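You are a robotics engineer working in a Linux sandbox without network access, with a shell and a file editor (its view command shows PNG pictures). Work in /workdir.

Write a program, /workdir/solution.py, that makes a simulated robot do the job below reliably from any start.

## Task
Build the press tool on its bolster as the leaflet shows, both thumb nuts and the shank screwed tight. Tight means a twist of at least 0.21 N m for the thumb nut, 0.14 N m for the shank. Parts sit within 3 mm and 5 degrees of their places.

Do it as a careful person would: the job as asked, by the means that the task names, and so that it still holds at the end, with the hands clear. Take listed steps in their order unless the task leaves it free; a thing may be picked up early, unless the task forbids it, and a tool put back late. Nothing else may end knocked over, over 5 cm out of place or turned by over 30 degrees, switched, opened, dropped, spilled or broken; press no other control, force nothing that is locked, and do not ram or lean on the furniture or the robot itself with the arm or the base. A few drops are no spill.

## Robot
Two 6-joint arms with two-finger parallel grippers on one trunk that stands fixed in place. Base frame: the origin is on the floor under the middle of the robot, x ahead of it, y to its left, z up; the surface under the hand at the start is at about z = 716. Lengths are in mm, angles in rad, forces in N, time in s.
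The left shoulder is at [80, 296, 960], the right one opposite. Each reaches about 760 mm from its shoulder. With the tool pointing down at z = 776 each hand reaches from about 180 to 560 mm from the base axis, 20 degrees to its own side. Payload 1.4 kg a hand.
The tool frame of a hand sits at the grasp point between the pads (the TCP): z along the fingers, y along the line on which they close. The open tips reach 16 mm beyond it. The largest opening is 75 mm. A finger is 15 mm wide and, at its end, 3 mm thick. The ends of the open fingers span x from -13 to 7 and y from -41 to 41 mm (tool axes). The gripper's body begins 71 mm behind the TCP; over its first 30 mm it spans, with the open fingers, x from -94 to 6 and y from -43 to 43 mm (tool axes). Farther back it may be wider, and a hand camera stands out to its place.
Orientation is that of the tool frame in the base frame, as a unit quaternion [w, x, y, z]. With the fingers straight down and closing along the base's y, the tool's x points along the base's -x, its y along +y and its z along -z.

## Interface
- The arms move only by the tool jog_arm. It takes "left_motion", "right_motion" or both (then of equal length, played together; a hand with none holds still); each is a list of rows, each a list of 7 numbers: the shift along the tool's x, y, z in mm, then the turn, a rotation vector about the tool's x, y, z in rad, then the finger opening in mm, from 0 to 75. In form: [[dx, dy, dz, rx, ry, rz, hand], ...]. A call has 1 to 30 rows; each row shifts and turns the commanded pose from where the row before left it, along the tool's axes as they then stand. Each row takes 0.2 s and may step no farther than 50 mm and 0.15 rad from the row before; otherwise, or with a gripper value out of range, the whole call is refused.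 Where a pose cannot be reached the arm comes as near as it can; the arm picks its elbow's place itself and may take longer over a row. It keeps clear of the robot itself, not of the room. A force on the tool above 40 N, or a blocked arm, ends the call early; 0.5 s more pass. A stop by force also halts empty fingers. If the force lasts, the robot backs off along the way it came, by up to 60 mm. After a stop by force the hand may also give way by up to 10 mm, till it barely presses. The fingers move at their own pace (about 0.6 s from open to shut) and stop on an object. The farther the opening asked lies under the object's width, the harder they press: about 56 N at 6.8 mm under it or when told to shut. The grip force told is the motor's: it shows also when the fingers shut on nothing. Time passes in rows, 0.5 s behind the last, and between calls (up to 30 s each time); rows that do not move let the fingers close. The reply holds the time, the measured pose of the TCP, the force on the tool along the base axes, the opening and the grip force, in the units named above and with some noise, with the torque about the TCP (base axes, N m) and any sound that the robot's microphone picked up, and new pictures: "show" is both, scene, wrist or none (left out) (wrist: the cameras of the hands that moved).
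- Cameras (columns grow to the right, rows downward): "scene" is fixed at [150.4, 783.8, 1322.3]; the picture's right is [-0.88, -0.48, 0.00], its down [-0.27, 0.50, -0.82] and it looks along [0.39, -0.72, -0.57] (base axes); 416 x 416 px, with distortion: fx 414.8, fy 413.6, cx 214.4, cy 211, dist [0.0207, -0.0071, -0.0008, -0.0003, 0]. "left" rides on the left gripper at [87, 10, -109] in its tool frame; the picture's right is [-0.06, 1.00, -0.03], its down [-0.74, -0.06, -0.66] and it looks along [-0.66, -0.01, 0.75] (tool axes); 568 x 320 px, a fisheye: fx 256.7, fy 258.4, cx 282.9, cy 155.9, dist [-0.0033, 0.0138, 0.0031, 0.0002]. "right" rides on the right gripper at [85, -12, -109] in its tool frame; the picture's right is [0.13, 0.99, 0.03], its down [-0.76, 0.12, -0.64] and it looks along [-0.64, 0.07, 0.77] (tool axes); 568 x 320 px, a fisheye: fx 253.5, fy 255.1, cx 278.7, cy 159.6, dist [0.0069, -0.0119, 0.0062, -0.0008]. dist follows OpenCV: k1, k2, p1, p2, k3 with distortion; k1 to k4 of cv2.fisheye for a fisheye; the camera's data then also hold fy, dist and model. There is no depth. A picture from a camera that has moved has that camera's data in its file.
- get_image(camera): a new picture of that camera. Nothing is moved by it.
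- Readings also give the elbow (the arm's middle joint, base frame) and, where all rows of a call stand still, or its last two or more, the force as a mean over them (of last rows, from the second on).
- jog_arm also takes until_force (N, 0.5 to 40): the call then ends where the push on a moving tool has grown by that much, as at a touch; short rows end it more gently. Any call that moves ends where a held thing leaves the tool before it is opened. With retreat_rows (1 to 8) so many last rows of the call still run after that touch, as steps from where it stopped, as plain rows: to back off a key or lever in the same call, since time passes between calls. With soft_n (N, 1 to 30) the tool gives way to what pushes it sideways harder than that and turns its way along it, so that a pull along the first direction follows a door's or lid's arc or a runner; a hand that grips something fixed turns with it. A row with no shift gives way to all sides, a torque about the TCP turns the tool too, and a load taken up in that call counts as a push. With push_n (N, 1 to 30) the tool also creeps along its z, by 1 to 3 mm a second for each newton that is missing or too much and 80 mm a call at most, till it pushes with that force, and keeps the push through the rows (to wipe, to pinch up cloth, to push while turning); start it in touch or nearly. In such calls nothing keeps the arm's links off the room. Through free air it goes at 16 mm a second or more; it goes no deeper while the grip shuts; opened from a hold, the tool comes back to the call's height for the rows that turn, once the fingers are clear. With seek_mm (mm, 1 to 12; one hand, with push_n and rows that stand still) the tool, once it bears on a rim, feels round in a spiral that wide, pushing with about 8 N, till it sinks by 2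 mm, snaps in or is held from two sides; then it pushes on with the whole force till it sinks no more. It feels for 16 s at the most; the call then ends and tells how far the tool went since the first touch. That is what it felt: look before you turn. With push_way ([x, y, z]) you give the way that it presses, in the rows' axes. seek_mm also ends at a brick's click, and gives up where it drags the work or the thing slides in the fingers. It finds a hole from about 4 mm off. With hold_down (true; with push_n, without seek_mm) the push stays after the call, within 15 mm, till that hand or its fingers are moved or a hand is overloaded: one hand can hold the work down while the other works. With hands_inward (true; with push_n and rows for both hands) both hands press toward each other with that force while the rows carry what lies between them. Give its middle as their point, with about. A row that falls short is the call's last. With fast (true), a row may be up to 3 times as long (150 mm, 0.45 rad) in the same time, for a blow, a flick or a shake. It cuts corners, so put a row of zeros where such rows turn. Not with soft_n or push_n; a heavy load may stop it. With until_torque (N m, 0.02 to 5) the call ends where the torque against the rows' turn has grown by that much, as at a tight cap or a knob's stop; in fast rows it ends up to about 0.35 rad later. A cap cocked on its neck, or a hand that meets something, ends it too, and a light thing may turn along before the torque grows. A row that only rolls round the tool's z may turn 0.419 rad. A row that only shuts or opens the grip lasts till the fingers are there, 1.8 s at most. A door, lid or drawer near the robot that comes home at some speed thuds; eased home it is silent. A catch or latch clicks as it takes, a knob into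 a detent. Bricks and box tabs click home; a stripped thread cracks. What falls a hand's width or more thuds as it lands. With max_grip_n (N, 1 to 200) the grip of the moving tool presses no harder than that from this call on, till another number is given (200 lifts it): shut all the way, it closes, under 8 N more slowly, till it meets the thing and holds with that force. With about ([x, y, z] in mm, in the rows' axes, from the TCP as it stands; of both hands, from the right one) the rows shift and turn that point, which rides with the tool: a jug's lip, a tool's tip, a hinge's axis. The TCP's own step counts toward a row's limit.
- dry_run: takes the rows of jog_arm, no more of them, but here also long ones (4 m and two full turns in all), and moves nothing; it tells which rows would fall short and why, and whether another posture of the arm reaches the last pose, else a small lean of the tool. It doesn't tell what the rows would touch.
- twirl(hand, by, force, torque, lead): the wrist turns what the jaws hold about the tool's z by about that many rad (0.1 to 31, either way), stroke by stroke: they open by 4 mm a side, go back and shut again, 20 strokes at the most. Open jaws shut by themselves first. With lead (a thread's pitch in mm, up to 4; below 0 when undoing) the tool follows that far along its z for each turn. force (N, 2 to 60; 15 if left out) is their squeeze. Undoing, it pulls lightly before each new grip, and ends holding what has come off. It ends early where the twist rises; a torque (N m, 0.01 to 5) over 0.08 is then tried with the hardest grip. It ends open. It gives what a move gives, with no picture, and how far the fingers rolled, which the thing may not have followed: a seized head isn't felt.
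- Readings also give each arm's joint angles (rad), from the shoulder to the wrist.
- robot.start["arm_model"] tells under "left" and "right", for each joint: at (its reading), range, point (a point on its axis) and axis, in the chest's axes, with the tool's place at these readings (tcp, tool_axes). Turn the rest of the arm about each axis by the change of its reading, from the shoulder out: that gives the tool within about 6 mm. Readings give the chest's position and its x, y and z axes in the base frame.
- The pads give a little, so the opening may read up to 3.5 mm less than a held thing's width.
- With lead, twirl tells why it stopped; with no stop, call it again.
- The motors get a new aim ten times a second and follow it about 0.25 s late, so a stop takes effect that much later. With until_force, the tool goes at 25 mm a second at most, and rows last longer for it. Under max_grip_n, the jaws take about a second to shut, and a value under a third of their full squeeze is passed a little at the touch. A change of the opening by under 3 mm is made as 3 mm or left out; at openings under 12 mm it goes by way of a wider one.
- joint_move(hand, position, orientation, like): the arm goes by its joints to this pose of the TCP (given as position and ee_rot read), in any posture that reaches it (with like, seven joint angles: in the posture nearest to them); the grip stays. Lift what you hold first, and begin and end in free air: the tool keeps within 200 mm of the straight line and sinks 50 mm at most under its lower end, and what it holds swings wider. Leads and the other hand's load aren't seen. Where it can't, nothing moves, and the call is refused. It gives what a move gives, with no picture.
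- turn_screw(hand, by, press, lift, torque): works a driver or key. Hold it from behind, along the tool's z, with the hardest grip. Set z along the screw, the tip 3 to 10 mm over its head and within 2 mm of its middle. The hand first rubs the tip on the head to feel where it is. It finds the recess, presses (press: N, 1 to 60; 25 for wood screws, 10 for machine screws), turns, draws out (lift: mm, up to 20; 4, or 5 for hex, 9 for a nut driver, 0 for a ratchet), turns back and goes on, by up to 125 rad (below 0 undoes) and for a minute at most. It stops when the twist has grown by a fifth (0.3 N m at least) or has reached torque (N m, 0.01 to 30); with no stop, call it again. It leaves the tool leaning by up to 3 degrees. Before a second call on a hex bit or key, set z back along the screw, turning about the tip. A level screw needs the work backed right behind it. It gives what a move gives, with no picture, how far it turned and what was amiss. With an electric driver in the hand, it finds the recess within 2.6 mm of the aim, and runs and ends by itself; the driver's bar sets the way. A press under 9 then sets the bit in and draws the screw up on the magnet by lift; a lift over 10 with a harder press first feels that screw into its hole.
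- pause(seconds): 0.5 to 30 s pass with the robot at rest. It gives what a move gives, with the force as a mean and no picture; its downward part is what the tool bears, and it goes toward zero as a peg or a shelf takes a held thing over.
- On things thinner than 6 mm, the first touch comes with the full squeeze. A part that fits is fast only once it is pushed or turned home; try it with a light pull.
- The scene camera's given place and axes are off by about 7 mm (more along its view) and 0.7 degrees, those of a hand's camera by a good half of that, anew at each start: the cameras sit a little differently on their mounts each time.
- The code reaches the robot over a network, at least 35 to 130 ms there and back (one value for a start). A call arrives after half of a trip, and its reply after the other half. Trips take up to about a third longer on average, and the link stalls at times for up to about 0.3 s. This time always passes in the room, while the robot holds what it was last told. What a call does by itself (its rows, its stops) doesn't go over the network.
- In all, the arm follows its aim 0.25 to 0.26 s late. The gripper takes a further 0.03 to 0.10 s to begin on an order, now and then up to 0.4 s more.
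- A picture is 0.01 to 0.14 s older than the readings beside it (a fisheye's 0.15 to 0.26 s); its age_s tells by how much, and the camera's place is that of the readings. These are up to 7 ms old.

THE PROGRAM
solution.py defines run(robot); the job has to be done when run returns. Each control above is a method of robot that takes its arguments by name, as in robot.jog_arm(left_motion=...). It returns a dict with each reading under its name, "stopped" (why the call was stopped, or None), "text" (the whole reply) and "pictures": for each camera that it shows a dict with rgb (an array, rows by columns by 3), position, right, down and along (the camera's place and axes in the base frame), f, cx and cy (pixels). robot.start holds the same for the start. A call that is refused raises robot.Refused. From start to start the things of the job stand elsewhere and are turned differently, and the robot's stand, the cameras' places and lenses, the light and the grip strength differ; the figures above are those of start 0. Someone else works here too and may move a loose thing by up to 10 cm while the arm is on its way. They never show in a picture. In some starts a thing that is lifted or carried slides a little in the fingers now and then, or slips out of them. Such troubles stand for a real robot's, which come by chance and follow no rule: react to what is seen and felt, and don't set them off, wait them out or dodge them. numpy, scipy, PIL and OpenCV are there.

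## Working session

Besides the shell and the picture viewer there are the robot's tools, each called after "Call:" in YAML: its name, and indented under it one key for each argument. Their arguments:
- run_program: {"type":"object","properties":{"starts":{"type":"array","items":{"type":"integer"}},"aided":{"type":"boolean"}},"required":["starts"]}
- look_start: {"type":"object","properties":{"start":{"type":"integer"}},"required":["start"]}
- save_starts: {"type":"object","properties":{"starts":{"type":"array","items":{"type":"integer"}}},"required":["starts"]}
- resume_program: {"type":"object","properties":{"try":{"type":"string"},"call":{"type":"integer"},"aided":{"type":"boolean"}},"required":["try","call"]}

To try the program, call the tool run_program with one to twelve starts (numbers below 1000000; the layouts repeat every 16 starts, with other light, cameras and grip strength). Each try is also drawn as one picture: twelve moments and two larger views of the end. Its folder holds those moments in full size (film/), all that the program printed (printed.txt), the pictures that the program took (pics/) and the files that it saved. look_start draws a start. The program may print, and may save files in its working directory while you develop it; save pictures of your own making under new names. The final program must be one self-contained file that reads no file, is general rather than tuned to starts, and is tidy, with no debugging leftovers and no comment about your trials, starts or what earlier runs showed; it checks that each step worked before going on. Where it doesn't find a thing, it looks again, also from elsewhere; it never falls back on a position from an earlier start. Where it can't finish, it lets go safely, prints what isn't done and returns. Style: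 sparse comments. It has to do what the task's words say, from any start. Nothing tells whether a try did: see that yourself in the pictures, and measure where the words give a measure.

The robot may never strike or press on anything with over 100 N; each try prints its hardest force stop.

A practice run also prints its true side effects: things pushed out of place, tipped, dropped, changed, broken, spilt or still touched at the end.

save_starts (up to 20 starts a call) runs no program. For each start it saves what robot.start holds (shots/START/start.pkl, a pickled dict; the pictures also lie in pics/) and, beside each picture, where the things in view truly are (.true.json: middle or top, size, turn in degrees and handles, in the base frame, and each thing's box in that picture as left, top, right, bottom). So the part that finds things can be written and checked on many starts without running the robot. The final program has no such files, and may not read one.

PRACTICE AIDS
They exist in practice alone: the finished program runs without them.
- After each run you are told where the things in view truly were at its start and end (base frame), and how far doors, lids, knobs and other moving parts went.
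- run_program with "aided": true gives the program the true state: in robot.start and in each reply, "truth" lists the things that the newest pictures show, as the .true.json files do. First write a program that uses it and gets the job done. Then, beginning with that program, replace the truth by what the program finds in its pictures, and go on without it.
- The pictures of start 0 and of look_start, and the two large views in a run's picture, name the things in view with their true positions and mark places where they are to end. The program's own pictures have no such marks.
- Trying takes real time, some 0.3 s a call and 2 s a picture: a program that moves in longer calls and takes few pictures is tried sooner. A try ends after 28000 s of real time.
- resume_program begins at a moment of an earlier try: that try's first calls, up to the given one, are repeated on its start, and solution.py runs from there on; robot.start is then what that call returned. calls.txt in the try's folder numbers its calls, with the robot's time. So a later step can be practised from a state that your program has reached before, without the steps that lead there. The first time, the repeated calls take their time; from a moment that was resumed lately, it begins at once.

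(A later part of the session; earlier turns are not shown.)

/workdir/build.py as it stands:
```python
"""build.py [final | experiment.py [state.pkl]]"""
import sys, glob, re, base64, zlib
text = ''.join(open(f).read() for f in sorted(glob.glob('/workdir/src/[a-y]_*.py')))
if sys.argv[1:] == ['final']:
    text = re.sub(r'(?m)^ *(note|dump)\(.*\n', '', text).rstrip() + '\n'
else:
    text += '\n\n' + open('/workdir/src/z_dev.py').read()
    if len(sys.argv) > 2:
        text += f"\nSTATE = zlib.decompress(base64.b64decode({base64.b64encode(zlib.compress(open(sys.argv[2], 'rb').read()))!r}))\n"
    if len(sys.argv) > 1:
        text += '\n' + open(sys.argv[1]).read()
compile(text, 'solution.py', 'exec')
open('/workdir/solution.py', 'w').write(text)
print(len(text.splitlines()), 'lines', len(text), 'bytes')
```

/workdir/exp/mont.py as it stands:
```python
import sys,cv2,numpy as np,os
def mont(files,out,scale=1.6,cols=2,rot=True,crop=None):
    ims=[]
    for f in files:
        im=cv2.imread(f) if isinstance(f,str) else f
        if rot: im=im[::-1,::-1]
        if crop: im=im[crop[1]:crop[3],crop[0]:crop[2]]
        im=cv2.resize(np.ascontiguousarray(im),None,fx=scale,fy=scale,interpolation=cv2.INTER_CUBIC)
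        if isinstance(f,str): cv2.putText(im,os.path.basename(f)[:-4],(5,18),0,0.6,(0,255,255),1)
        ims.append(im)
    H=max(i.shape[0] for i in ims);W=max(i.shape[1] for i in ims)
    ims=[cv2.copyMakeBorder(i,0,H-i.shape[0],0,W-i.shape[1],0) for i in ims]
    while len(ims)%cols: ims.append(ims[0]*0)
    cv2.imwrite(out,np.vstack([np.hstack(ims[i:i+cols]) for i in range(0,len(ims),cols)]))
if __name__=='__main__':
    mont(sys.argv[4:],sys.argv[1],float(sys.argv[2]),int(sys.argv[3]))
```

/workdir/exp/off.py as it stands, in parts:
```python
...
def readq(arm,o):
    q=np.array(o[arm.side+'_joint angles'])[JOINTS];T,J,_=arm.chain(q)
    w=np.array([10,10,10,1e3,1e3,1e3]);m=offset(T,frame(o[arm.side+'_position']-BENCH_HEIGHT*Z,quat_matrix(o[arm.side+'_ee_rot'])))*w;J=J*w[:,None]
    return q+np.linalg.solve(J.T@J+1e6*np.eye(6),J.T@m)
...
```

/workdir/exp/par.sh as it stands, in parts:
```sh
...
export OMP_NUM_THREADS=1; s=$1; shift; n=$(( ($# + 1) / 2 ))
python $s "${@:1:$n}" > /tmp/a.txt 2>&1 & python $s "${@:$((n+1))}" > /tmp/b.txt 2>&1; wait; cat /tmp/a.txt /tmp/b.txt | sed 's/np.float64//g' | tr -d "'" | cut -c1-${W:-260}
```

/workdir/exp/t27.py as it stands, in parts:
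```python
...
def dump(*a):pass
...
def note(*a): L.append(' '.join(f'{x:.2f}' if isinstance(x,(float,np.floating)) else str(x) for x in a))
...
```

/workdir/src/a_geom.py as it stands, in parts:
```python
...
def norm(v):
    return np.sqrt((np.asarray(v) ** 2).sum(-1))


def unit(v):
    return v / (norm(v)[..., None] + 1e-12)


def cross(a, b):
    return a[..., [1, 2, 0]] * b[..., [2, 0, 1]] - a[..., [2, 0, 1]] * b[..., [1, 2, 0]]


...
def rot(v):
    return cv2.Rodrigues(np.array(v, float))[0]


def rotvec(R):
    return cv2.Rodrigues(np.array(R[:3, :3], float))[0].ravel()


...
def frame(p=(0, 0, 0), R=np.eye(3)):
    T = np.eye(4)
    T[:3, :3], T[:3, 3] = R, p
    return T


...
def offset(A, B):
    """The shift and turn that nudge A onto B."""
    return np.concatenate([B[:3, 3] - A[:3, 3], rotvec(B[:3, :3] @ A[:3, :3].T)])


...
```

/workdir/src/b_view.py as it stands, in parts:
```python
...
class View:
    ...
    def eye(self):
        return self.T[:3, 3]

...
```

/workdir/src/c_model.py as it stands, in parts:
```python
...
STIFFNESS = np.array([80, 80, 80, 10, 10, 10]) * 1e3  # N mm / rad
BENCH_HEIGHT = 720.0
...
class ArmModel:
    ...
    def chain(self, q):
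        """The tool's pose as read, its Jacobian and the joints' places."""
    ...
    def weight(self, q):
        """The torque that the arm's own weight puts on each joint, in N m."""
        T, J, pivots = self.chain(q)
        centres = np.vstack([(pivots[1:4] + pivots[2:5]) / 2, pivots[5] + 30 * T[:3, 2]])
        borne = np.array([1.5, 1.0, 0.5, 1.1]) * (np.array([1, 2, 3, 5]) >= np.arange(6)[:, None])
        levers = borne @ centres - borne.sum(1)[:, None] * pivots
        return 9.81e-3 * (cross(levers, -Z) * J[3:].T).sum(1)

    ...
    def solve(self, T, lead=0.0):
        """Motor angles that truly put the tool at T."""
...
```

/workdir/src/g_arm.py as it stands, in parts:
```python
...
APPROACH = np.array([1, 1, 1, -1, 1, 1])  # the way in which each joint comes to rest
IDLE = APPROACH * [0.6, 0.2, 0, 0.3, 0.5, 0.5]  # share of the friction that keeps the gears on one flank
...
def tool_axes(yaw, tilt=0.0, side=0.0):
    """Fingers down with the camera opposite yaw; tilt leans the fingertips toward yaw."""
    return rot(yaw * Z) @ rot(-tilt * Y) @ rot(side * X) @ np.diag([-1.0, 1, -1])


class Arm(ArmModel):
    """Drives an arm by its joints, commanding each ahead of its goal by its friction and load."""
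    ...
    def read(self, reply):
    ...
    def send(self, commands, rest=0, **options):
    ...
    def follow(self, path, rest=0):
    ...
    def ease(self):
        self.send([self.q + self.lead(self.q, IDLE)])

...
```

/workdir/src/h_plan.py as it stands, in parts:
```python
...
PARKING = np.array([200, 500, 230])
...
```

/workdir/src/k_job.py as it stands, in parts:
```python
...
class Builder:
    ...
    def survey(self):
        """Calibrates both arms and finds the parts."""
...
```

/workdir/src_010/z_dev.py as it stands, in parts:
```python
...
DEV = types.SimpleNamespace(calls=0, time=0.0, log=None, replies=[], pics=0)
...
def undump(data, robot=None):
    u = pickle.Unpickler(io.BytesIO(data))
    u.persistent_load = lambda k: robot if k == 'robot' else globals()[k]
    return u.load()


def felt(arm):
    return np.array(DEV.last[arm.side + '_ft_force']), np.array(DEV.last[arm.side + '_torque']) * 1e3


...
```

```bash
cd /workdir && ./lg 012_start7 | cut -d' ' -f3-
```

```text
still dq [0 -1 1 -1 0 0] lead [3 -1 -4 -5 6 6] [-5.6 8.9 -4.1]
still dq [0 -1 -9 0 0 0] lead [3 -1 6 -6 7 6] [-8.2 10.1 -4.3]
still dq [0 0 -1 0 0 0] lead [3 -2 -2 -6 6 7] [-6.4 9.3 -4.7]
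still dq [0 0 0 0 0 0] lead [3 -2 -3 -6 6 7] [-6.1 9.2 -4.9]
still dq [0 0 0 0 0 0] lead [3 -2 -3 -6 6 7] [-7.3 8.4 -4.6]
still dq [0 0 0 0 0 0] lead [3 -2 -3 -6 6 7] [-6.2 9.3 -5]
J4 1 n1 dq [1 2 -6 4 0 0] lead [3 -1 4 14 6 6] [5.8 -6.7 4]
J4 -1 n1 dq [0 -2 4 -3 1 0] lead [3 1 -7 -19 6 6] [-3.9 6.3 -2.4]
J4 1 n1 dq [0 1 -3 1 -1 0] lead [3 0 0 17 7 6] [4.7 -6.2 2.6]
J4 -1 n1 dq [-1 -1 2 -4 1 1] lead [4 1 -5 -17 6 6] [-0.9 1.7 -0.5]
J4 1 n1 dq [0 1 -2 2 -1 -1] lead [3 0 -1 16 6 6] [7.2 -6.8 2.2]
J4 -1 n1 dq [0 -1 2 -11 1 0] lead [3 0 -5 -11 6 6] [-0.4 1.8 -0.4]
J4 1 n4 dq [0 0 3 11 0 0] lead [2 1 -6 7 7 6] [-7.8 9.8 -4.2]
J4 -1 n4 dq [-1 2 -3 -13 0 0] lead [3 -1 0 -8 7 6] [3.8 -3.6 2.2]
J4 1 n4 dq [0 -1 4 6 0 0] lead [3 0 -7 12 7 6] [-5.2 8.4 -4]
J4 -1 n4 dq [0 0 -3 -8 0 0] lead [3 0 0 -14 8 6] [-0.8 0.8 0.2]
J4 1 n4 dq [0 1 3 2 0 0] lead [3 -2 -6 16 7 6] [6.6 -7.8 2.9]
J4 -1 n4 dq [0 -1 3 -3 0 0] lead [3 0 -6 -19 7 6] [-3.9 7.2 -2.3]
J2 1 n1 dq [0 3 1 -6 -1 1] lead [3 24 -4 -1 7 7] [2.6 -2.3 2.6]
J2 -1 n1 dq [0 -3 -1 2 1 0] lead [3 -40 -1 -3 6 7] [6.8 -6.3 -1.2]
J2 1 n1 dq [1 2 5 -4 -2 0] lead [3 25 -7 1 7 6] [-7.2 9.8 -2]
J2 -1 n1 dq [0 -2 -5 4 2 2] lead [3 -41 2 -3 5 4] [5.5 -7.6 -0.3]
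J2 1 n1 dq [0 4 7 -4 -2 -2] lead [3 23 -10 1 6 6] [-8.2 11.9 -3]
J2 -1 n1 dq [0 -16 5 1 1 0] lead [4 -27 -8 1 6 6] [11.2 -13.4 3.4]
J2 1 n4 dq [0 1 14 -6 -1 0] lead [3 26 -17 5 7 8] [-8 10.5 -2.1]
J2 -1 n4 dq [0 -5 12 2 1 1] lead [4 -37 -15 2 6 7] [3.7 -3.9 -2.3]
J2 1 n4 dq [0 3 7 -3 -3 -1] lead [4 25 -10 5 9 8] [-8 10.2 -2.6]
J2 -1 n4 dq [0 -2 -5 4 1 1] lead [3 -40 2 1 8 7] [6.5 -7.4 -1.1]
J2 1 n4 dq [0 3 9 -4 0 0] lead [3 25 -12 5 8 7] [-2 3.2 1]
J2 -1 n4 dq [-1 -3 -1 2 -1 -1] lead [5 -39 -2 3 9 8] [-0.2 2.4 -4.8]
J6 1 n1 dq [-1 0 -3 0 -1 15] lead [4 2 0 -4 7 15] [-4 6.7 -3.2]
J6 -1 n1 dq [0 1 -2 1 0 -15] lead [4 1 0 -5 7 -15] [-0.3 0.8 -0.5]
J6 1 n1 dq [0 1 8 -3 0 16] lead [4 0 -11 -2 7 14] [4.2 -4.1 2.2]
J6 -1 n1 dq [0 -1 2 -1 0 -12] lead [4 1 -5 -1 7 -18] [-1.8 2.6 -2]
J6 1 n1 dq [0 1 26 -11 0 16] lead [3 0 -29 10 7 14] [2.9 -0.6 -1]
J6 -1 n1 dq [0 3 -2 1 0 -19] lead [4 -3 -1 9 6 -11] [7.4 -8.2 2]
J6 1 n4 dq [1 1 0 -1 1 20] lead [3 -1 -2 -5 6 10] [2.4 -2.5 1]
J6 -1 n4 dq [0 0 21 -12 0 -14] lead [4 -1 -24 7 6 -16] [-4.5 6.4 -4.6]
J6 1 n4 dq [-1 2 8 2 -1 17] lead [4 -3 -10 5 7 13] [2.6 -3.5 0.1]
J6 -1 n4 dq [1 0 28 -3 1 -15] lead [3 -3 -31 9 6 -15] [-1.9 1.7 -2]
J6 1 n4 dq [0 2 0 1 0 16] lead [3 -5 -3 7 7 14] [1.6 -0.8 -0.8]
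J6 -1 n4 dq [0 0 5 0 0 -16] lead [4 -5 -8 7 7 -14] [4 -6 1.2]
J5 1 n1 dq [0 1 -3 1 6 1] lead [3 0 0 -7 14 6] [4.5 -4.3 2.4]
J5 -1 n1 dq [0 -1 1 -1 -11 -1] lead [3 0 -4 -6 -9 7] [0.3 0.9 -0.4]
J5 1 n1 dq [0 0 0 1 7 1] lead [3 0 -2 -7 13 7] [1.8 -1.5 1.6]
J5 -1 n1 dq [0 0 2 -3 -13 0] lead [3 0 -5 -4 -7 7] [-1.7 2.2 -1.1]
J5 1 n1 dq [-1 1 -2 0 6 0] lead [4 -1 -1 -4 14 6] [6.5 -7 3.1]
J5 -1 n1 dq [1 0 0 -2 -11 0] lead [3 -1 -3 -2 -9 6] [6.5 -8.4 4.1]
J5 1 n4 dq [0 1 7 -5 7 0] lead [4 0 -10 -1 13 6] [5.4 -6.3 1.6]
J5 -1 n4 dq [1 0 9 -6 -12 -1] lead [3 0 -12 5 -8 7] [-0.9 1.9 -1.4]
J5 1 n4 dq [-1 1 4 2 6 0] lead [4 -1 -6 3 14 7] [3.5 -5 2.1]
J5 -1 n4 dq [0 0 4 -1 -11 0] lead [3 -1 -7 3 -9 7] [2 -1.3 0.4]
J5 1 n4 dq [0 1 3 2 4 0] lead [3 -2 -6 2 16 7] [8.6 -9.1 2.9]
J5 -1 n4 dq [1 -1 11 -3 -5 1] lead [3 -1 -14 5 -15 7] [1 -0.6 -1.5]
END wall 74.62
```

```bash
cd /workdir && cat > exp/t31.py <<'E'
from off import *
job,shots=undump(open(glob.glob('/workdir/runs/011_start7/*survey.pkl')[0],'rb').read())
R=pickle.load(open('/workdir/runs/012_start7/replies.pkl','rb'))
arm=job.arms[0];T,qc=arm.home.copy(),arm.zero.copy()
D=[]
for n,name,k,o in R:
    rows=k.get('left_motion')
    if rows is None: continue
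    for r in rows:
        T=T@frame(r[:3],rot(r[3:6]))
        for _ in range(4):
            A,J,_=arm.chain(qc);qc=qc+solve(J,offset(A,T))
    q=readq(arm,o);F=np.array(o.get('left_mean force',o['left_ft_force']));M=np.array(o['left_torque'])*1e3
    A,J,piv=arm.chain(q)
    tau=-J.T@np.r_[F,M]
    tau2=-J.T@np.r_[F,M+cross(piv[5]-A[:3,3],F)]
    if n>4: print(n,T[:3,3].round(2),'lead',((qc-q)*1e3).round(),'tau',(tau/STIFFNESS*1e3).round(),(tau2/STIFFNESS*1e3).round(),F,o['left_ft_force'])
print(o['text'])
E
cd exp; export OMP_NUM_THREADS=1; python t31.py | ../sq | sed -n '1,14p;33,48p;70,200p'
```

```text
5 [448.17 -114.85 217.78] lead [3 -1 6 -6 7 6] tau [11 -32 -47 -327 -5 -51] [3 -10 -24 -148 3 9] [-7.68 10.71 -4.29] [-8.2, 10.1, -4.3]
6 [449.28 -115.99 221.2] lead [3 -2 -2 -6 6 7] tau [10 -30 -41 -279 -3 -47] [3 -11 -22 -127 2 4] [-6.37 8.95 -3.99] [-6.4, 9.3, -4.7]
7 [449.48 -115.9 221.4] lead [3 -2 -3 -6 6 7] tau [10 -32 -44 -300 -3 -47] [3 -12 -23 -137 3 7] [-6.91 9.59 -4.19] [-6.1, 9.2, -4.9]
8 [449.48 -115.9 221.4] lead [3 -2 -3 -6 6 7] tau [9 -30 -42 -290 -2 -48] [2 -10 -22 -132 2 5] [-6.89 9.29 -3.95] [-7.3, 8.4, -4.6]
9 [449.48 -115.9 221.4] lead [3 -2 -3 -6 6 7] tau [9 -31 -43 -301 1 -52] [1 -11 -23 -136 4 2] [-7.21 9.57 -4.11] [-6.2, 9.3, -5.0]
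10 [448.23 -113.46 199.42] lead [3 31 -6 -13 14 12] tau [6 4 -7 -98 -13 -9] [3 10 -1 -52 6 8] [-2.06 3.73 0.99] [-5.1, 7.8, -0.2]
11 [447.06 -113.58 215.43] lead [3 1 13 -7 6 6] tau [9 -30 -44 -313 0 -49] [1 -8 -22 -139 5 9] [-7.7 10.3 -4.1] [-7.7, 10.3, -4.1]
12 [445.3 -111.34 218.51] lead [3 -1 4 14 6 6] tau [-4 21 29 203 2 43] [1 7 15 94 6 8] [5.18 -6 2.7] [5.8, -6.7, 4.0]
13 [450.96 -118.54 223.74] lead [3 1 -7 -19 6 6] tau [5 -17 -23 -158 -1 -17] [1 -7 -13 -76 3 10] [-3.4 4.88 -2.16] [-3.9, 6.3, -2.4]
14 [445.44 -111.51 219.29] lead [3 0 0 17 7 6] tau [1 11 17 132 -10 24] [4 2 9 62 -4 2] [3.75 -3.74 1.31] [4.7, -6.2, 2.6]
15 [451.12 -118.75 223.62] lead [4 1 -5 -17 6 6] tau [4 -8 -11 -81 -5 -4] [2 -3 -6 -44 3 8] [-1.24 2.42 -0.81] [-0.9, 1.7, -0.5]
16 [446.02 -112.26 219.92] lead [3 0 -1 16 6 6] tau [-4 20 28 194 0 42] [0 7 15 90 3 8] [4.81 -5.79 2.55] [7.2, -6.8, 2.2]
17 [451.4 -119.1 223.78] lead [3 0 -5 -11 6 6] tau [2 3 6 46 -4 18] [3 0 3 17 3 9] [1.81 -1.3 0.56] [-0.4, 1.8, -0.4]
18 [448.23 -113.46 199.42] lead [3 22 14 -22 13 11] tau [4 10 0 -56 -12 -2] [2 13 3 -30 7 8] [-1.32 2.49 1.72] [-2.6, 4.9, 1.2]
37 [447.03 -112.76 232.78] lead [4 -37 -15 2 6 7] tau [-3 -8 9 135 17 32] [1 -18 0 61 5 6] [4.45 -5.12 -1.55] [3.7, -3.9, -2.3]
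38 [444.56 -109.62 193.67] lead [4 25 -10 5 9 8] tau [9 -9 -25 -210 -10 -34] [3 5 -10 -95 7 5] [-5.19 7.62 -0.83] [-8.0, 10.2, -2.6]
39 [445.01 -110.18 227.92] lead [3 -40 2 1 8 7] tau [-5 7 28 256 11 55] [1 -10 11 120 2 9] [7.19 -8.5 0.31] [6.5, -7.4, -1.1]
40 [444.38 -109.38 193.15] lead [3 25 -12 5 8 7] tau [4 8 2 -17 -12 4] [3 9 3 -8 3 9] [-0.21 1.38 1.19] [-2.0, 3.2, 1.0]
41 [444.62 -109.69 226.6] lead [5 -39 -2 3 9 8] tau [0 -18 -6 38 12 13] [2 -20 -7 26 1 8] [1.69 -1.46 -3.08] [-0.2, 2.4, -4.8]
42 [448.23 -113.46 199.42] lead [4 26 15 -21 15 11] tau [2 21 13 24 -18 15] [2 18 10 4 4 10] [0.64 0.11 3.19] [0.7, -0.1, 3.1]
43 [448.29 -114.81 219.04] lead [3 2 7 -3 6 7] tau [14 -33 -45 -312 -11 -56] [6 -11 -23 -138 1 3] [-7.1 10.5 -4.5] [-7.1, 10.5, -4.5]
44 [448.96 -115.32 222.09] lead [4 2 0 -4 7 15] tau [9 -21 -28 -194 -13 -26] [4 -8 -15 -87 -4 10] [-4.14 6.53 -2.9] [-4.0, 6.7, -3.2]
45 [450.09 -117.45 223.75] lead [4 1 0 -5 7 -15] tau [4 -3 -4 -31 -6 -14] [3 -1 -2 -15 -2 -8] [-0.46 1.15 -0.35] [-0.3, 0.8, -0.5]
46 [449.55 -116.06 223.93] lead [4 0 -11 -2 7 14] tau [-3 18 28 203 0 45] [2 3 13 87 5 7] [5.76 -6.46 2.45] [4.2, -4.1, 2.2]
47 [449.49 -116.66 221.91] lead [4 1 -5 -1 7 -18] tau [4 -11 -11 -68 3 -21] [3 -6 -7 -33 4 -9] [-1.23 2.01 -1.41] [-1.8, 2.6, -2.0]
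48 [448.39 -114.54 220.51] lead [3 0 -29 10 7 14] tau [-3 24 40 295 -4 64] [3 4 20 135 2 11] [8.07 -8.99 2.95] [2.9, -0.6, -1.0]
49 [446.33 -112.59 212.54] lead [4 -3 -1 9 6 -11] tau [-3 18 28 201 1 27] [2 5 14 93 2 -9] [5.14 -6.24 2.23] [7.4, -8.2, 2.0]
50 [448.23 -113.46 199.42] lead [5 34 -12 -2 10 14] tau [5 18 7 -25 -19 4] [4 19 8 -17 7 8] [-0.53 1.94 2.86] [-4.3, 7.1, 0.4]
51 [449.24 -113.54 215.93] lead [4 0 3 -6 6 7] tau [10 -31 -46 -327 -1 -54] [2 -8 -24 -147 6 6] [-7.9 10.7 -4] [-7.9, 10.7, -4.0]
52 [449.5 -113.52 217.66] lead [3 -1 -2 -5 6 10] tau [1 18 25 165 -10 38] [4 6 13 71 1 7] [4.84 -4.81 2.46] [2.4, -2.5, 1.0]
time: 116.6
left_position: [443.2, -110.3, 920.7]
left_ee_rot: [0.123, 0.966, 0.218, 0.069]
left_ft_force: [1.0, -0.6, -1.5]
left_mean force: [0.7, -0.24, -0.65]
left_torque: [0.06, -0.07, -0.04]
left_finger_gap: 0.0
left_finger_force: 42.0
left_joint angles: [0.901, 0.941, 0.0, 0.742, 1.176, 1.588, -1.798]
left_elbow: [205.0, 116.9, 1116.1]
right_position: [197.0, -503.1, 953.3]
right_ee_rot: [-0.002, 0.438, 0.899, -0.01]
right_ft_force: [4.4, -4.9, 1.4]
right_mean force: [4.41, -5.3, 2.05]
right_torque: [0.02, 0.09, -0.1]
right_finger_gap: 75.0
right_finger_force: 0.1
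right_joint angles: [-0.955, 0.065, 0.0, 1.864, 1.208, 1.592, -0.049]
right_elbow: [81.1, -330.1, 1223.0]
left joints allow a turn about the tool's z of: [0.175, -0.349]
chest position: [-0.1, 0.1, 960.1]
chest axes: [[1.0, 0.0, 0.0], [0.0, 1.0, 0.0], [0.0, 0.0, 1.0]]
```

```bash
cd /workdir && cat > exp/e31.py <<'E'
def experiment(robot):
    arm=Arm(robot,'left');other=Arm(robot,'right')
    other.follow([other.solve(frame(PARKING*[1,-1,1],tool_axes(-0.9)))])
    arm.opening=0
    E=np.eye(6)
    q0=np.array([0.9,0.85,0.95,1.1,1.6,-1.8])
    def go():
        arm.follow([q0-0.05*APPROACH,q0],3);arm.ease()
    out=unit((arm.chain(q0)[2][3]-arm.chain(q0)[2][1]))
    for j,step in((5,0.004),(2,0.001),(1,0.001),(0,0.0003)):
        go();c=arm.command.copy();q3=arm.q[2]
        for ks in(range(-8,9),range(8,-9,-1)):
            r={}
            for k in ks:
                arm.send([c+E[j]*step*k],3);r[k]=(np.array(DEV.last['left_mean force'])@out,(arm.q[2]-q3)*1e3)
            r=np.array([r[k] for k in sorted(r)])
            note(f'J{j+1} F',r[:,0]);note('   q3',r[:,1].round())
E
python build.py exp/e31.py
```

```text
1776 lines 88092 bytes
```

Call:
run_program:
  starts: [7]

```text
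start 7: the program ran to its end; ended at 205 s after 145 calls; force stops 0; side effects: none; picture: runs/013_start7/film.png
truly, at the start (base frame, mm): guide pillar middle [501.0, 272.0, 778.0], turned 118.0 degrees; long dowel middle [532.0, 174.0, 758.0], turned 23.0 degrees; brass spacer middle [298.0, 199.0, 730.0], turned 60.0 degrees; pillar spring middle [518.0, 370.0, 747.0], turned 20.0 degrees; bronze guide bush middle [571.0, 270.0, 737.0], turned -85.0 degrees; guide pillar middle [516.0, 223.0, 778.0], turned 12.0 degrees; long dowel middle [547.0, 125.0, 758.0], turned -173.0 degrees; brass spacer middle [367.0, 202.0, 730.0], turned -78.0 degrees; pillar spring middle [311.0, 76.0, 747.0], turned 14.0 degrees; bronze guide bush middle [283.0, -73.0, 737.0], turned 103.0 degrees; die plate middle [577.0, -410.0, 732.0], turned 155.0 degrees; stripper plate middle [366.0, -178.0, 730.0], turned -69.0 degrees; punch plate middle [548.0, -97.0, 749.0], turned 105.0 degrees; thin punch middle [299.0, 392.0, 749.0], turned 13.0 degrees; thick punch middle [321.0, -84.0, 749.0], turned 36.0 degrees; thin punch middle [505.0, 14.0, 749.0], turned 154.0 degrees
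truly, at the end (base frame, mm): long dowel middle [532.0, 174.0, 758.0], turned 23.0 degrees; brass spacer middle [298.0, 199.0, 730.0], turned 60.0 degrees; pillar spring middle [518.0, 370.0, 747.0], turned 20.0 degrees; bronze guide bush middle [571.0, 270.0, 737.0], turned -85.0 degrees; guide pillar middle [516.0, 223.0, 778.0], turned 12.0 degrees; long dowel middle [547.0, 125.0, 758.0], turned -173.0 degrees; brass spacer middle [367.0, 202.0, 730.0], turned -78.0 degrees; pillar spring middle [311.0, 76.0, 747.0], turned 14.0 degrees; bronze guide bush middle [283.0, -73.0, 737.0], turned 103.0 degrees; die plate middle [577.0, -410.0, 732.0], turned 155.0 degrees; stripper plate middle [366.0, -178.0, 730.0], turned -69.0 degrees; punch plate middle [548.0, -97.0, 749.0], turned 105.0 degrees; thin punch middle [299.0, 392.0, 749.0], turned 13.0 degrees; thick punch middle [321.0, -84.0, 749.0], turned 36.0 degrees; thin punch middle [505.0, 14.0, 749.0], turned 154.0 degrees; head plate middle [439.0, -334.0, 731.0], turned 117.0 degrees
```

```bash
cd /workdir && ./lg 013_start7 | cut -d' ' -f3-
```

```text
J6 F [-5.7 -6.2 -4.5 -4.7 -5.1 -4.8 -9.3 -4.2 -4.5 -4.3 -4.3 -5.6 -2.5 -2.1 -2.4 -2.7 -4.2]
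q3 [0 0 0 0 0 0 0 0 0 0 0 0 0 0 0 0 1]
J6 F [-5.1 -4.9 -5.5 -5.7 -9.5 -9.7 -10.5 -9.6 -1.8 -2.2 -4 -4.8 -7.1 -6.1 -1.5 -2 -4.3]
q3 [-1 -1 -1 -1 -1 -1 1 1 1 1 1 1 1 1 1 1 1]
J3 F [-1.4 0.3 0.4 0.4 4.6 8.6 -0.2 -1.3 2.9 7.6 7.9 0.9 3.5 3.4 7.1 8.2 6.8]
q3 [-10 -10 -10 -10 -10 -9 -8 -8 -9 -9 -9 -9 -9 -9 -9 -3 -3]
J3 F [-8.2 0.9 1.1 3 1.7 -12.8 -12.4 -12.4 -12 -11.2 -7.3 -7.2 -5.1 2.3 2.8 6.9 6.7]
q3 [-9 -10 -10 -10 -10 -9 -9 -7 -7 -7 -2 -2 -2 -3 -3 -3 -3]
J2 F [-1.2 -0.5 1.3 3.4 3.4 -8.9 -5.8 -3.8 -3.8 -2.4 -0.6 -0.6 3.8 8.8 -4.1 -7 -1.6]
q3 [0 0 -1 -1 -1 1 0 0 0 0 0 0 0 0 1 2 1]
J2 F [4.1 3.7 -6.3 -5.7 -2.6 -2.5 -12.6 -12.1 -10.1 -7.8 0.9 -12.3 -10.3 -9.9 -8.7 -0.8 -0.7]
q3 [-12 -12 -11 -11 -12 -12 -11 -6 -8 -8 -8 -7 2 2 2 1 1]
J1 F [-8.5 -8.3 -8.5 -8.3 -3.3 -2.5 -2.7 0.8 0.9 -1.9 -2.2 -2 -2.5 -2.4 -2.2 -5.1 -5.1]
q3 [0 0 0 0 0 0 0 0 0 0 0 0 0 0 0 0 0]
J1 F [-4.3 -2.5 -2.3 -2.5 -2.3 -3 -3.7 -4.9 -7.2 -6.8 -5.2 -2.5 -2.2 -0.2 -0.3 -0.6 -5.1]
q3 [0 0 0 0 0 0 0 0 0 0 0 0 0 0 0 0 0]
END wall 139.83
```

```bash
cd /workdir && cat > exp/e32.py <<'E'
def experiment(robot):
    arm=Arm(robot,'left');other=Arm(robot,'right')
    other.follow([other.solve(frame(PARKING*[1,-1,1],tool_axes(-0.9)))])
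    arm.opening=0
    E=np.eye(6)
    q0=np.array([0.0,0.85,0.95,1.1,1.57,0.0])
    def go():
        arm.follow([q0-0.05*APPROACH,q0],3);arm.ease()
    out=unit((arm.chain(q0)[2][3]-arm.chain(q0)[2][1]))
    def aim(): return np.array(DEV.last['left_mean force'])@out/0.95+(arm.q[2]-arm.command[2])*1e3
    go();c=arm.command.copy()
    for name,d in(('none',0*E[1]),('tiny',1e-6*E[1]),('J2 3',0.003*E[1]),('J2 -20',-0.02*E[1]),('J6 10',0.01*E[5])):
        r=[]
        for k in range(14):
            arm.send([c+d*(k%2)],3);r.append(aim())
        note(name,np.round(r[::2]),np.round(r[1::2]))
    for ks in(range(-25,11),range(10,-26,-1)):
        r={}
        for k in ks:
            arm.send([c+E[1]*0.001*k],3);r[k]=aim()
        note('scan',np.round([r[k] for k in sorted(r)]))
    note('x',np.array([arm.chain(c+E[1]*0.001*k)[0][0,3] for k in range(-25,11,5)]))
E
python build.py exp/e32.py
```

```text
1781 lines 88337 bytes
```

Call:
run_program:
  starts: [7]

```text
start 7: the program ran to its end; ended at 203 s after 145 calls; force stops 0; side effects: none; picture: runs/014_start7/film.png
truly, at the start (base frame, mm): guide pillar middle [501.0, 272.0, 778.0], turned 118.0 degrees; long dowel middle [532.0, 174.0, 758.0], turned 23.0 degrees; brass spacer middle [298.0, 199.0, 730.0], turned 60.0 degrees; pillar spring middle [518.0, 370.0, 747.0], turned 20.0 degrees; bronze guide bush middle [571.0, 270.0, 737.0], turned -85.0 degrees; guide pillar middle [516.0, 223.0, 778.0], turned 12.0 degrees; long dowel middle [547.0, 125.0, 758.0], turned -173.0 degrees; brass spacer middle [367.0, 202.0, 730.0], turned -78.0 degrees; pillar spring middle [311.0, 76.0, 747.0], turned 14.0 degrees; bronze guide bush middle [283.0, -73.0, 737.0], turned 103.0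 degrees; die plate middle [577.0, -410.0, 732.0], turned 155.0 degrees; stripper plate middle [366.0, -178.0, 730.0], turned -69.0 degrees; punch plate middle [548.0, -97.0, 749.0], turned 105.0 degrees; thin punch middle [299.0, 392.0, 749.0], turned 13.0 degrees; thick punch middle [321.0, -84.0, 749.0], turned 36.0 degrees; thin punch middle [505.0, 14.0, 749.0], turned 154.0 degrees
truly, at the end (base frame, mm): guide pillar middle [501.0, 272.0, 778.0], turned 118.0 degrees; long dowel middle [532.0, 174.0, 758.0], turned 23.0 degrees; brass spacer middle [298.0, 199.0, 730.0], turned 60.0 degrees; pillar spring middle [518.0, 370.0, 747.0], turned 20.0 degrees; bronze guide bush middle [571.0, 270.0, 737.0], turned -85.0 degrees; guide pillar middle [516.0, 223.0, 778.0], turned 12.0 degrees; long dowel middle [547.0, 125.0, 758.0], turned -173.0 degrees; brass spacer middle [367.0, 202.0, 730.0], turned -78.0 degrees; pillar spring middle [311.0, 76.0, 747.0], turned 14.0 degrees; bronze guide bush middle [283.0, -73.0, 737.0], turned 103.0 degrees; die plate middle [577.0, -410.0, 732.0], turned 155.0 degrees; stripper plate middle [366.0, -178.0, 730.0], turned -69.0 degrees; punch plate middle [548.0, -97.0, 749.0], turned 105.0 degrees; thin punch middle [299.0, 392.0, 749.0], turned 13.0 degrees; thick punch middle [321.0, -84.0, 749.0], turned 36.0 degrees; thin punch middle [505.0, 14.0, 749.0], turned 154.0 degrees
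```

```bash
cd /workdir && ./lg 014_start7 | cut -d' ' -f3-
```

```text
none [0 0 0 0 0 0 0] [0 0 0 0 0 0 0]
tiny [0 0 0 0 0 0 0] [0 0 0 0 0 0 0]
J2 3 [0 -2 4 6 4 6 4] [2 2 7 7 12 8 8]
J2 -20 [6 17 12 10 10 9 2] [11 13 11 13 15 2 0]
J6 10 [2 0 -1 1 3 3 3] [0 -2 -1 1 3 3 1]
scan [8 8 18 18 9 12 12 12 14 23 20 12 13 13 15 15 19 22 21 2 5 5 7 6 6 9 10 10 2 5 9 10 9 10 16 17]
scan [2 4 4 9 12 9 10 9 -9 -9 -3 -3 -2 -1 1 1 -5 4 4 3 3 6 6 13 14 3 10 10 10 12 9 10 13 14 15 17]
x [549.4 549.1 548.9 548.6 548.3 547.9 547.6 547.3]
END wall 115.09
```

```bash
cd /workdir && cat > exp/t32.py <<'E'
from off import *
ALL=[]
for s in (3,5,7,9,10,11):
    d=f'/workdir/runs/011_start{s}/'
    job=undump(open(sorted(glob.glob(d+'*state*.pkl'))[0],'rb').read())
    R=pickle.load(open(d+'replies.pkl','rb'))
    for ai,arm in enumerate(job.arms):
        T,qc=arm.home.copy(),arm.zero.copy()
        for n,name,k,o in R:
            rows=k.get(arm.side+'_motion')
            if rows is None: continue
            for r in rows:
                T=T@frame(r[:3],rot(r[3:6]))
                for _ in range(3):
                    A,J,_=arm.chain(qc);qc=qc+solve(J,offset(A,T))
            q=readq(arm,o);F=np.array(o[arm.side+'_ft_force']);M=np.array(o[arm.side+'_torque'])*1e3
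            A,J,piv=arm.chain(q)
            ALL.append(dict(s=s,a=ai,n=n,q=q,lead=qc-q,F=F,M=M,J=J,piv=piv,A=A,w=arm.weight(q),rows=len(rows),gap=o[arm.side+'_finger_gap']))
pickle.dump(ALL,open('cache/ft.pkl','wb'))
E
cat > exp/t33.py <<'E'
from off import *
D=pickle.load(open('cache/ft.pkl','rb'));print(len(D))
g=lambda k:np.array([d[k] for d in D])
q,lead,F,M,J,piv,A,w=map(g,('q','lead','F','M','J','piv','A','w'))
ax=J[:,3:].transpose(0,2,1)
ok=(q[:,2]>1.3)&(abs(lead).max(1)<0.07)
print(ok.sum())
for j in range(6):
    cols=[(cross(P-piv[:,j],F)*ax[:,j]).sum(1) for P in (piv[:,3],)]+[(cross(v,F)*ax[:,j]).sum(1) for v in (A[:,:3,2]*100,A[:,:3,0]*100)]+[(M*ax[:,j]).sum(1),w[:,j]*1e3,np.ones(len(D))*1e3]
    Xm=np.array(cols).T/STIFFNESS[j];y=lead[:,j]
    c=np.linalg.lstsq(Xm[ok],y[ok],rcond=None)[0];print(j+1,c,(y[ok]*1e3).std().round(1),((y-Xm@c)[ok]*1e3).std().round(1),((y-Xm@c)[(q[:,2]<1)&(abs(lead).max(1)<0.07)]*1e3).std().round(1))
E
cd exp; export OMP_NUM_THREADS=1; python t32.py; python t33.py
```

```text
1796
493
1 [-0.44 -0.65  0.29  0.03  0.   -0.  ] 4.9 4.4 3.9
2 [-1.37 -0.23 -0.8   0.42  0.08 -0.75] 18.6 7.2 13.8
3 [-0.75 -0.4   1.2  -0.21 -0.01 -0.01] 11.3 6.0 20.4
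4 [ 0.   -0.02 -0.03 -1.53 -0.01 -0.02] 15.1 10.2 15.1
5 [-0.72 -0.43 -0.16 -0.96 -0.07  0.  ] 8.5 4.9 7.7
6 [   -0.     868.5     -0.      -1.64 -3632.11     0.  ] 12.4 8.1 6.1
```

```bash
cd /workdir/exp && cat >> t33.py <<'E'
S,AI,N=g('s'),g('a'),g('n')
m6=-(M*ax[:,5]).sum(1)/1e4
out=unit(piv[:,3]-piv[:,1]);lev=-(cross(ax[:,2],piv[:,3]-piv[:,2])*out).sum(1)
Fr=(F*out).sum(1)
for s,a in((9,0),(9,1),(10,0),(10,1),(7,0)):
    k=(S==s)&(AI==a);n=k.sum()//12*12
    print(s,a,n,'c6',np.polyfit(lead[k,5],m6[k],1)*[1,1e3], (m6-np.polyval(np.polyfit(lead[k,5],m6[k],1),lead[:,5]))[k].std()*1e3)
    print('  e6',np.median(((1.6*m6-lead[:,5])[k]*1e3)[:n].reshape(12,-1),1).round())
    e=((Fr*lev/80e3-lead[:,2])*lev)[k]
    print('  er',np.median(e[:n].reshape(12,-1),1).round(1),'sd',e.std().round(2),'ac',[np.corrcoef(e[:-l],e[l:])[0,1].round(2) for l in(1,2,4,8)])
E
export OMP_NUM_THREADS=1; python t33.py | tail -15 | sed 's/np.float64//g' | ../sq
```

```text
9 0 168 c6 [0.51 0.85] 3.32009653003046
 e6 [2 1 0 -1 2 4 3 1 3 0 1 1]
 er [0.4 0.2 -0.4 0.8 -1.1 0.1 0.3 0.4 0 -0.4 -0.2 -0.2] sd 1.34 ac [(0.39), (0.34), (0.12), (0.02)]
9 1 96 c6 [0.43 0.4] 3.19528752705826
 e6 [-1 1 -4 2 -1 -5 0 -1 0 -3 -4 2]
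 er [-0.1 0.9 -0.6 -1.9 0.1 1.6 0.3 0.7 1 0.7 0.6 1.7] sd 1.65 ac [(0.5), (0.42), (0.1), (0.13)]
10 0 144 c6 [0.43 1.25] 3.623166267476155
 e6 [2 4 1 -3 0 0 1 4 -4 -1 2 3]
 er [0.1 -0.3 0.1 -0.5 0.7 2 1 1.4 1.2 0.5 1.1 0.6] sd 1.4 ac [(0.33), (0.33), (0.25), (0.18)]
10 1 336 c6 [0.5 1.64] 3.803511628629113
 e6 [1 -2 2 0 1 2 -1 1 1 1 5 6]
 er [-0.4 -0.4 0.9 0.4 0.5 0.7 1.3 0.7 0.9 1.1 0.4 -0.1] sd 1.64 ac [(0.41), (0.27), (0.07), (-0.05)]
7 0 180 c6 [0.5 2.24] 3.680109984780342
 e6 [-1 1 -1 3 5 0 5 2 3 4 10 5]
 er [-0.3 -0.5 -0.5 -2.5 -1.2 -2 -2.9 -2.4 -2.2 -1.9 -1.3 -1.6] sd 1.65 ac [(0.53), (0.43), (0.28), (0.1)]
```

```bash
cd /workdir && cat > exp/e33.py <<'E'
def experiment(robot):
    arm=Arm(robot,'left');other=Arm(robot,'right')
    other.follow([other.solve(frame(PARKING*[1,-1,1],tool_axes(-0.9)))])
    arm.opening=0
    E=np.eye(6)
    q0=np.array([0.0,0.85,0.95,1.1,1.57,0.0])
    def go():
        arm.follow([q0-0.05*APPROACH,q0],3);arm.ease()
    out=unit((arm.chain(q0)[2][3]-arm.chain(q0)[2][1]))
    def aim(): return np.array(DEV.last['left_mean force'])@out/0.95+(arm.q[2]-arm.command[2])*1e3
    def jm(c):
        T=arm.chain(c)[0];v=rotvec(T);a=norm(v);b=arm.q;t=DEV.time
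        o=robot.joint_move(hand='left',position=(T[:3,3]+BENCH_HEIGHT*Z).tolist(),orientation=[np.cos(a/2),*(np.sin(a/2)*v/a)])
        arm.read(o);arm.command=c.copy();t=DEV.time-t;arm.send([],3)
        note('jm',t,'dq',((arm.q-b)*1e3).round(),'lead',((c-arm.q)*1e3).round(),aim())
    go();c=arm.command.copy()
    def raw(rows):
        T=arm.chain(arm.command)[0]
        for r in rows: T=T@frame(r[:3],rot(r[3:6]))
        qc=arm.command
        for _ in range(4):
            A,J,_=arm.chain(qc);qc=qc+solve(J,offset(A,T))
        arm.command=qc
        arm.read(robot.jog_arm(left_motion=[list(r)+[0.] for r in rows]+[[0.]*7]*3))
    for name,d,n in(('x.04',0.04*E[0],1),('x.04*5',0.04*E[0],5),('x.14',0.14*E[0],1),('ry.0004',0.0004*E[4],1),('ry.0002*3',0.0002*E[4],3),('ry.0007',0.0007*E[4],1),('y.3',0.3*E[1],1)):
        jm(c);r=[]
        for k in range(20):
            raw([d*(1 if k<10 else -1)]*n);r.append(aim())
            if k==9: e=(arm.command[2]-c[2])*1e3
        note(name,e,np.round(r))
    jm(c+[0.05,-0.1,0.1,0,0,0.3]);jm(c)
    note(DEV.replies[-2][3]['text'][-300:])
E
python build.py exp/e33.py
```

```text
1791 lines 88946 bytes
```

Call:
run_program:
  starts: [7]

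```text
start 7: the program ran to its end; ended at 241 s after 161 calls; force stops 0; side effects: none; picture: runs/015_start7/film.png
truly, at the start (base frame, mm): guide pillar middle [501.0, 272.0, 778.0], turned 118.0 degrees; long dowel middle [532.0, 174.0, 758.0], turned 23.0 degrees; brass spacer middle [298.0, 199.0, 730.0], turned 60.0 degrees; pillar spring middle [518.0, 370.0, 747.0], turned 20.0 degrees; bronze guide bush middle [571.0, 270.0, 737.0], turned -85.0 degrees; guide pillar middle [516.0, 223.0, 778.0], turned 12.0 degrees; long dowel middle [547.0, 125.0, 758.0], turned -173.0 degrees; brass spacer middle [367.0, 202.0, 730.0], turned -78.0 degrees; pillar spring middle [311.0, 76.0, 747.0], turned 14.0 degrees; bronze guide bush middle [283.0, -73.0, 737.0], turned 103.0 degrees; die plate middle [577.0, -410.0, 732.0], turned 155.0 degrees; stripper plate middle [366.0, -178.0, 730.0], turned -69.0 degrees; punch plate middle [548.0, -97.0, 749.0], turned 105.0 degrees; thin punch middle [299.0, 392.0, 749.0], turned 13.0 degrees; thick punch middle [321.0, -84.0, 749.0], turned 36.0 degrees; thin punch middle [505.0, 14.0, 749.0], turned 154.0 degrees
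truly, at the end (base frame, mm): guide pillar middle [501.0, 272.0, 778.0], turned 118.0 degrees; long dowel middle [532.0, 174.0, 758.0], turned 23.0 degrees; brass spacer middle [298.0, 199.0, 730.0], turned 60.0 degrees; pillar spring middle [518.0, 370.0, 747.0], turned 20.0 degrees; bronze guide bush middle [571.0, 270.0, 737.0], turned -85.0 degrees; guide pillar middle [516.0, 223.0, 778.0], turned 12.0 degrees; long dowel middle [547.0, 125.0, 758.0], turned -173.0 degrees; brass spacer middle [367.0, 202.0, 730.0], turned -78.0 degrees; pillar spring middle [311.0, 76.0, 747.0], turned 14.0 degrees; bronze guide bush middle [283.0, -73.0, 737.0], turned 103.0 degrees; die plate middle [577.0, -410.0, 732.0], turned 155.0 degrees; stripper plate middle [366.0, -178.0, 730.0], turned -69.0 degrees; punch plate middle [548.0, -97.0, 749.0], turned 105.0 degrees; thin punch middle [299.0, 392.0, 749.0], turned 13.0 degrees; thick punch middle [321.0, -84.0, 749.0], turned 36.0 degrees; thin punch middle [505.0, 14.0, 749.0], turned 154.0 degrees
```

```bash
cd /workdir && ./lg 015_start7 | cut -d' ' -f3-
```

```text
jm 0.80 dq [0 0 -2 1 0 0] lead [3 0 -1 -6 7 6] 5.23
x.04 4.52 [5 5 4 3 3 3 2 1 1 1 1 2 2 3 3 3 4 4 5 5]
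jm 0.80 dq [0 0 0 0 0 0] lead [3 0 -1 -6 7 6] 5.12
x.04*5 22.33 [3 1 -2 -4 -6 -8 -11 -13 -15 -17 -15 -13 -11 -8 -6 -4 -2 1 3 5]
jm 0.80 dq [0 0 0 0 0 0] lead [3 0 -1 -6 7 6] 5.12
x.14 15.70 [4 2 0 -1 -3 -4 -5 -6 -2 -3 -1 0 2 -4 0 2 3 0 0 6]
jm 0.80 dq [0 0 0 0 0 0] lead [3 0 -5 -3 7 6] 8.06
ry.0004 -10.71 [9 10 11 12 13 14 15 17 18 19 18 16 15 14 13 12 11 10 9 8]
jm 0.70 dq [0 0 0 0 0 0] lead [3 0 -5 -3 7 6] 7.92
ry.0002*3 -16.13 [7 11 6 11 17 18 20 10 11 6 4 7 6 1 5 3 -2 -4 -5 -7]
jm 0.80 dq [0 0 0 0 0 0] lead [3 1 -1 -3 6 6] -6.83
ry.0007 -18.85 [-5 -3 -1 1 3 5 12 15 17 19 11 7 4 5 3 1 -1 -3 -5 -6]
jm 0.80 dq [0 0 0 0 0 0] lead [3 1 -1 -3 6 6] -6.28
y.3 0.19 [-6 -9 -9 -9 -9 -9 -8 -11 -11 -6 -2 -9 -10 -10 -9 -8 -8 -9 -6 -7]
jm 0.80 dq [51 -72 87 2 0 294] lead [1 -27 12 -5 6 12] 1.54
jm 0.90 dq [-47 53 -72 -8 2 -279] lead [-2 20 -15 3 4 -9] 5.12
3, -4.9, 2.2]
0.09, -0.05]


[-0.955, 0.068, 0.0, 1.861, 1.208, 1.592, -0.051]
-331.0, 1223.0]
[-0.1, 0.1, 960.1]
[[1.0, 0.0, 0.0], [0.0, 1.0, 0.0], [0.0, 0.0, 1.0]]
END wall 142.28
```

```bash
cd /workdir && cat > exp/e34.py <<'E'
def experiment(robot):
    arm=Arm(robot,'left');other=Arm(robot,'right')
    other.follow([other.solve(frame(PARKING*[1,-1,1],tool_axes(-0.9)))])
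    E=np.eye(6)
    def raw(rows):
        o=robot.jog_arm(left_motion=[list(r)+[75.] for r in rows]);arm.read(o);return o
    for j,ds,pre in((1,(0.2,0.3,0.45,0.6,1.3),6),(5,(0.0007,0.0013,0.0025,0.0035),0.03)):
        for d in ds:
            robot.joint_move(hand='left',position=[330,300,950],orientation=[0,0,1,0])
            raw([E[j]*pre]+[0*E[0]]*2);a=arm.chain(arm.q)[0]
            for k in range(25): raw([E[j]*d])
            note(j,d*(1 if j<3 else 1e3),np.round(offset(a,arm.chain(arm.q)[0])*[1,1,1,1e3,1e3,1e3]/25,2).tolist())
E
python build.py exp/e34.py
```

```text
1771 lines 88008 bytes
```

Call:
run_program:
  starts: [7]

```text
start 7: the program ran to its end; ended at 196 s after 244 calls; force stops 0; side effects: none; picture: runs/016_start7/film.png
truly, at the start (base frame, mm): guide pillar middle [501.0, 272.0, 778.0], turned 118.0 degrees; long dowel middle [532.0, 174.0, 758.0], turned 23.0 degrees; brass spacer middle [298.0, 199.0, 730.0], turned 60.0 degrees; pillar spring middle [518.0, 370.0, 747.0], turned 20.0 degrees; bronze guide bush middle [571.0, 270.0, 737.0], turned -85.0 degrees; guide pillar middle [516.0, 223.0, 778.0], turned 12.0 degrees; long dowel middle [547.0, 125.0, 758.0], turned -173.0 degrees; brass spacer middle [367.0, 202.0, 730.0], turned -78.0 degrees; pillar spring middle [311.0, 76.0, 747.0], turned 14.0 degrees; bronze guide bush middle [283.0, -73.0, 737.0], turned 103.0 degrees; die plate middle [577.0, -410.0, 732.0], turned 155.0 degrees; stripper plate middle [366.0, -178.0, 730.0], turned -69.0 degrees; punch plate middle [548.0, -97.0, 749.0], turned 105.0 degrees; thin punch middle [299.0, 392.0, 749.0], turned 13.0 degrees; thick punch middle [321.0, -84.0, 749.0], turned 36.0 degrees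; thin punch middle [505.0, 14.0, 749.0], turned 154.0 degrees
truly, at the end (base frame, mm): guide pillar middle [501.0, 272.0, 778.0], turned 118.0 degrees; long dowel middle [532.0, 174.0, 758.0], turned 23.0 degrees; brass spacer middle [298.0, 199.0, 730.0], turned 60.0 degrees; pillar spring middle [518.0, 370.0, 747.0], turned 20.0 degrees; bronze guide bush middle [571.0, 270.0, 737.0], turned -85.0 degrees; guide pillar middle [516.0, 223.0, 778.0], turned 12.0 degrees; long dowel middle [547.0, 125.0, 758.0], turned -173.0 degrees; brass spacer middle [367.0, 202.0, 730.0], turned -78.0 degrees; pillar spring middle [311.0, 76.0, 747.0], turned 14.0 degrees; bronze guide bush middle [283.0, -73.0, 737.0], turned 103.0 degrees; die plate middle [577.0, -410.0, 732.0], turned 155.0 degrees; stripper plate middle [366.0, -178.0, 730.0], turned -69.0 degrees; punch plate middle [548.0, -97.0, 749.0], turned 105.0 degrees; thin punch middle [299.0, 392.0, 749.0], turned 13.0 degrees; thick punch middle [321.0, -84.0, 749.0], turned 36.0 degrees; thin punch middle [505.0, 14.0, 749.0], turned 154.0 degrees
```

```bash
cd /workdir && ./lg 016_start7 | cut -d' ' -f3-
```

```text
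1 0.20 [0.01, 0.19, -0.03, -0.0, -0.04, 0.03]
1 0.30 [-0.01, 0.26, -0.0, 0.0, 0.0, 0.21]
1 0.45 [-0.01, 0.44, 0.01, 0.01, -0.02, 0.31]
1 0.60 [-0.02, 0.55, 0.0, 0.01, -0.01, 0.39]
1 1.30 [-0.07, 1.26, 0.0, 0.07, -0.03, 0.38]
5 0.70 [-0.0, 0.0, 0.0, -0.01, 0.01, -0.55]
5 1.30 [0.0, 0.02, -0.0, 0.0, -0.01, -0.89]
5 2.50 [0.0, 0.01, 0.0, -0.01, -0.01, -2.0]
5 3.50 [-0.0, 0.07, 0.0, -0.0, 0.02, -2.92]
END wall 119.27
```

```bash
cd /workdir && cat > exp/e35.py <<'E'
def experiment(robot):
    arm=Arm(robot,'left');other=Arm(robot,'right')
    other.follow([other.solve(frame(PARKING*[1,-1,1],tool_axes(-0.9)))])
    arm.opening=0
    E=np.eye(6)
    q0=np.array([0.9,0.95,0.68,1.2,1.6,-1.8])
    def jm(c):
        T=arm.chain(c)[0];v=rotvec(T);a=norm(v)
        o=robot.joint_move(hand='left',position=(T[:3,3]+BENCH_HEIGHT*Z).tolist(),orientation=[np.cos(a/2),*(np.sin(a/2)*v/a)],**({'like':np.insert(c,2,0).tolist()} if like else {}))
        arm.read(o);arm.command=c.copy()
    def go():
        arm.follow([q0-0.05*APPROACH,q0],3);arm.ease();jm(arm.command)
    for mode,like in(('jm',1),('jm',0),('jog',1)):
      for j,amp in((3,0.02),(1,0.035),(5,0.03),(4,0.02)):
        go();r=[];f=[];c=arm.command.copy();b=arm.q
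        for k in range(10):
            d=c.copy();d[j]=arm.q[j]+arm.lead(arm.q,0*IDLE)[j]+amp*(-1)**k
            jm(d) if mode=='jm' else arm.send([d],2)
            r.append((arm.q-b)[2]*1e3);f.append(felt(arm)[0]@[.65,-.7,.3])
        note(mode,like,j+1,np.round(r),np.round(f))
E
python build.py exp/e35.py
```

```text
1779 lines 88360 bytes
```

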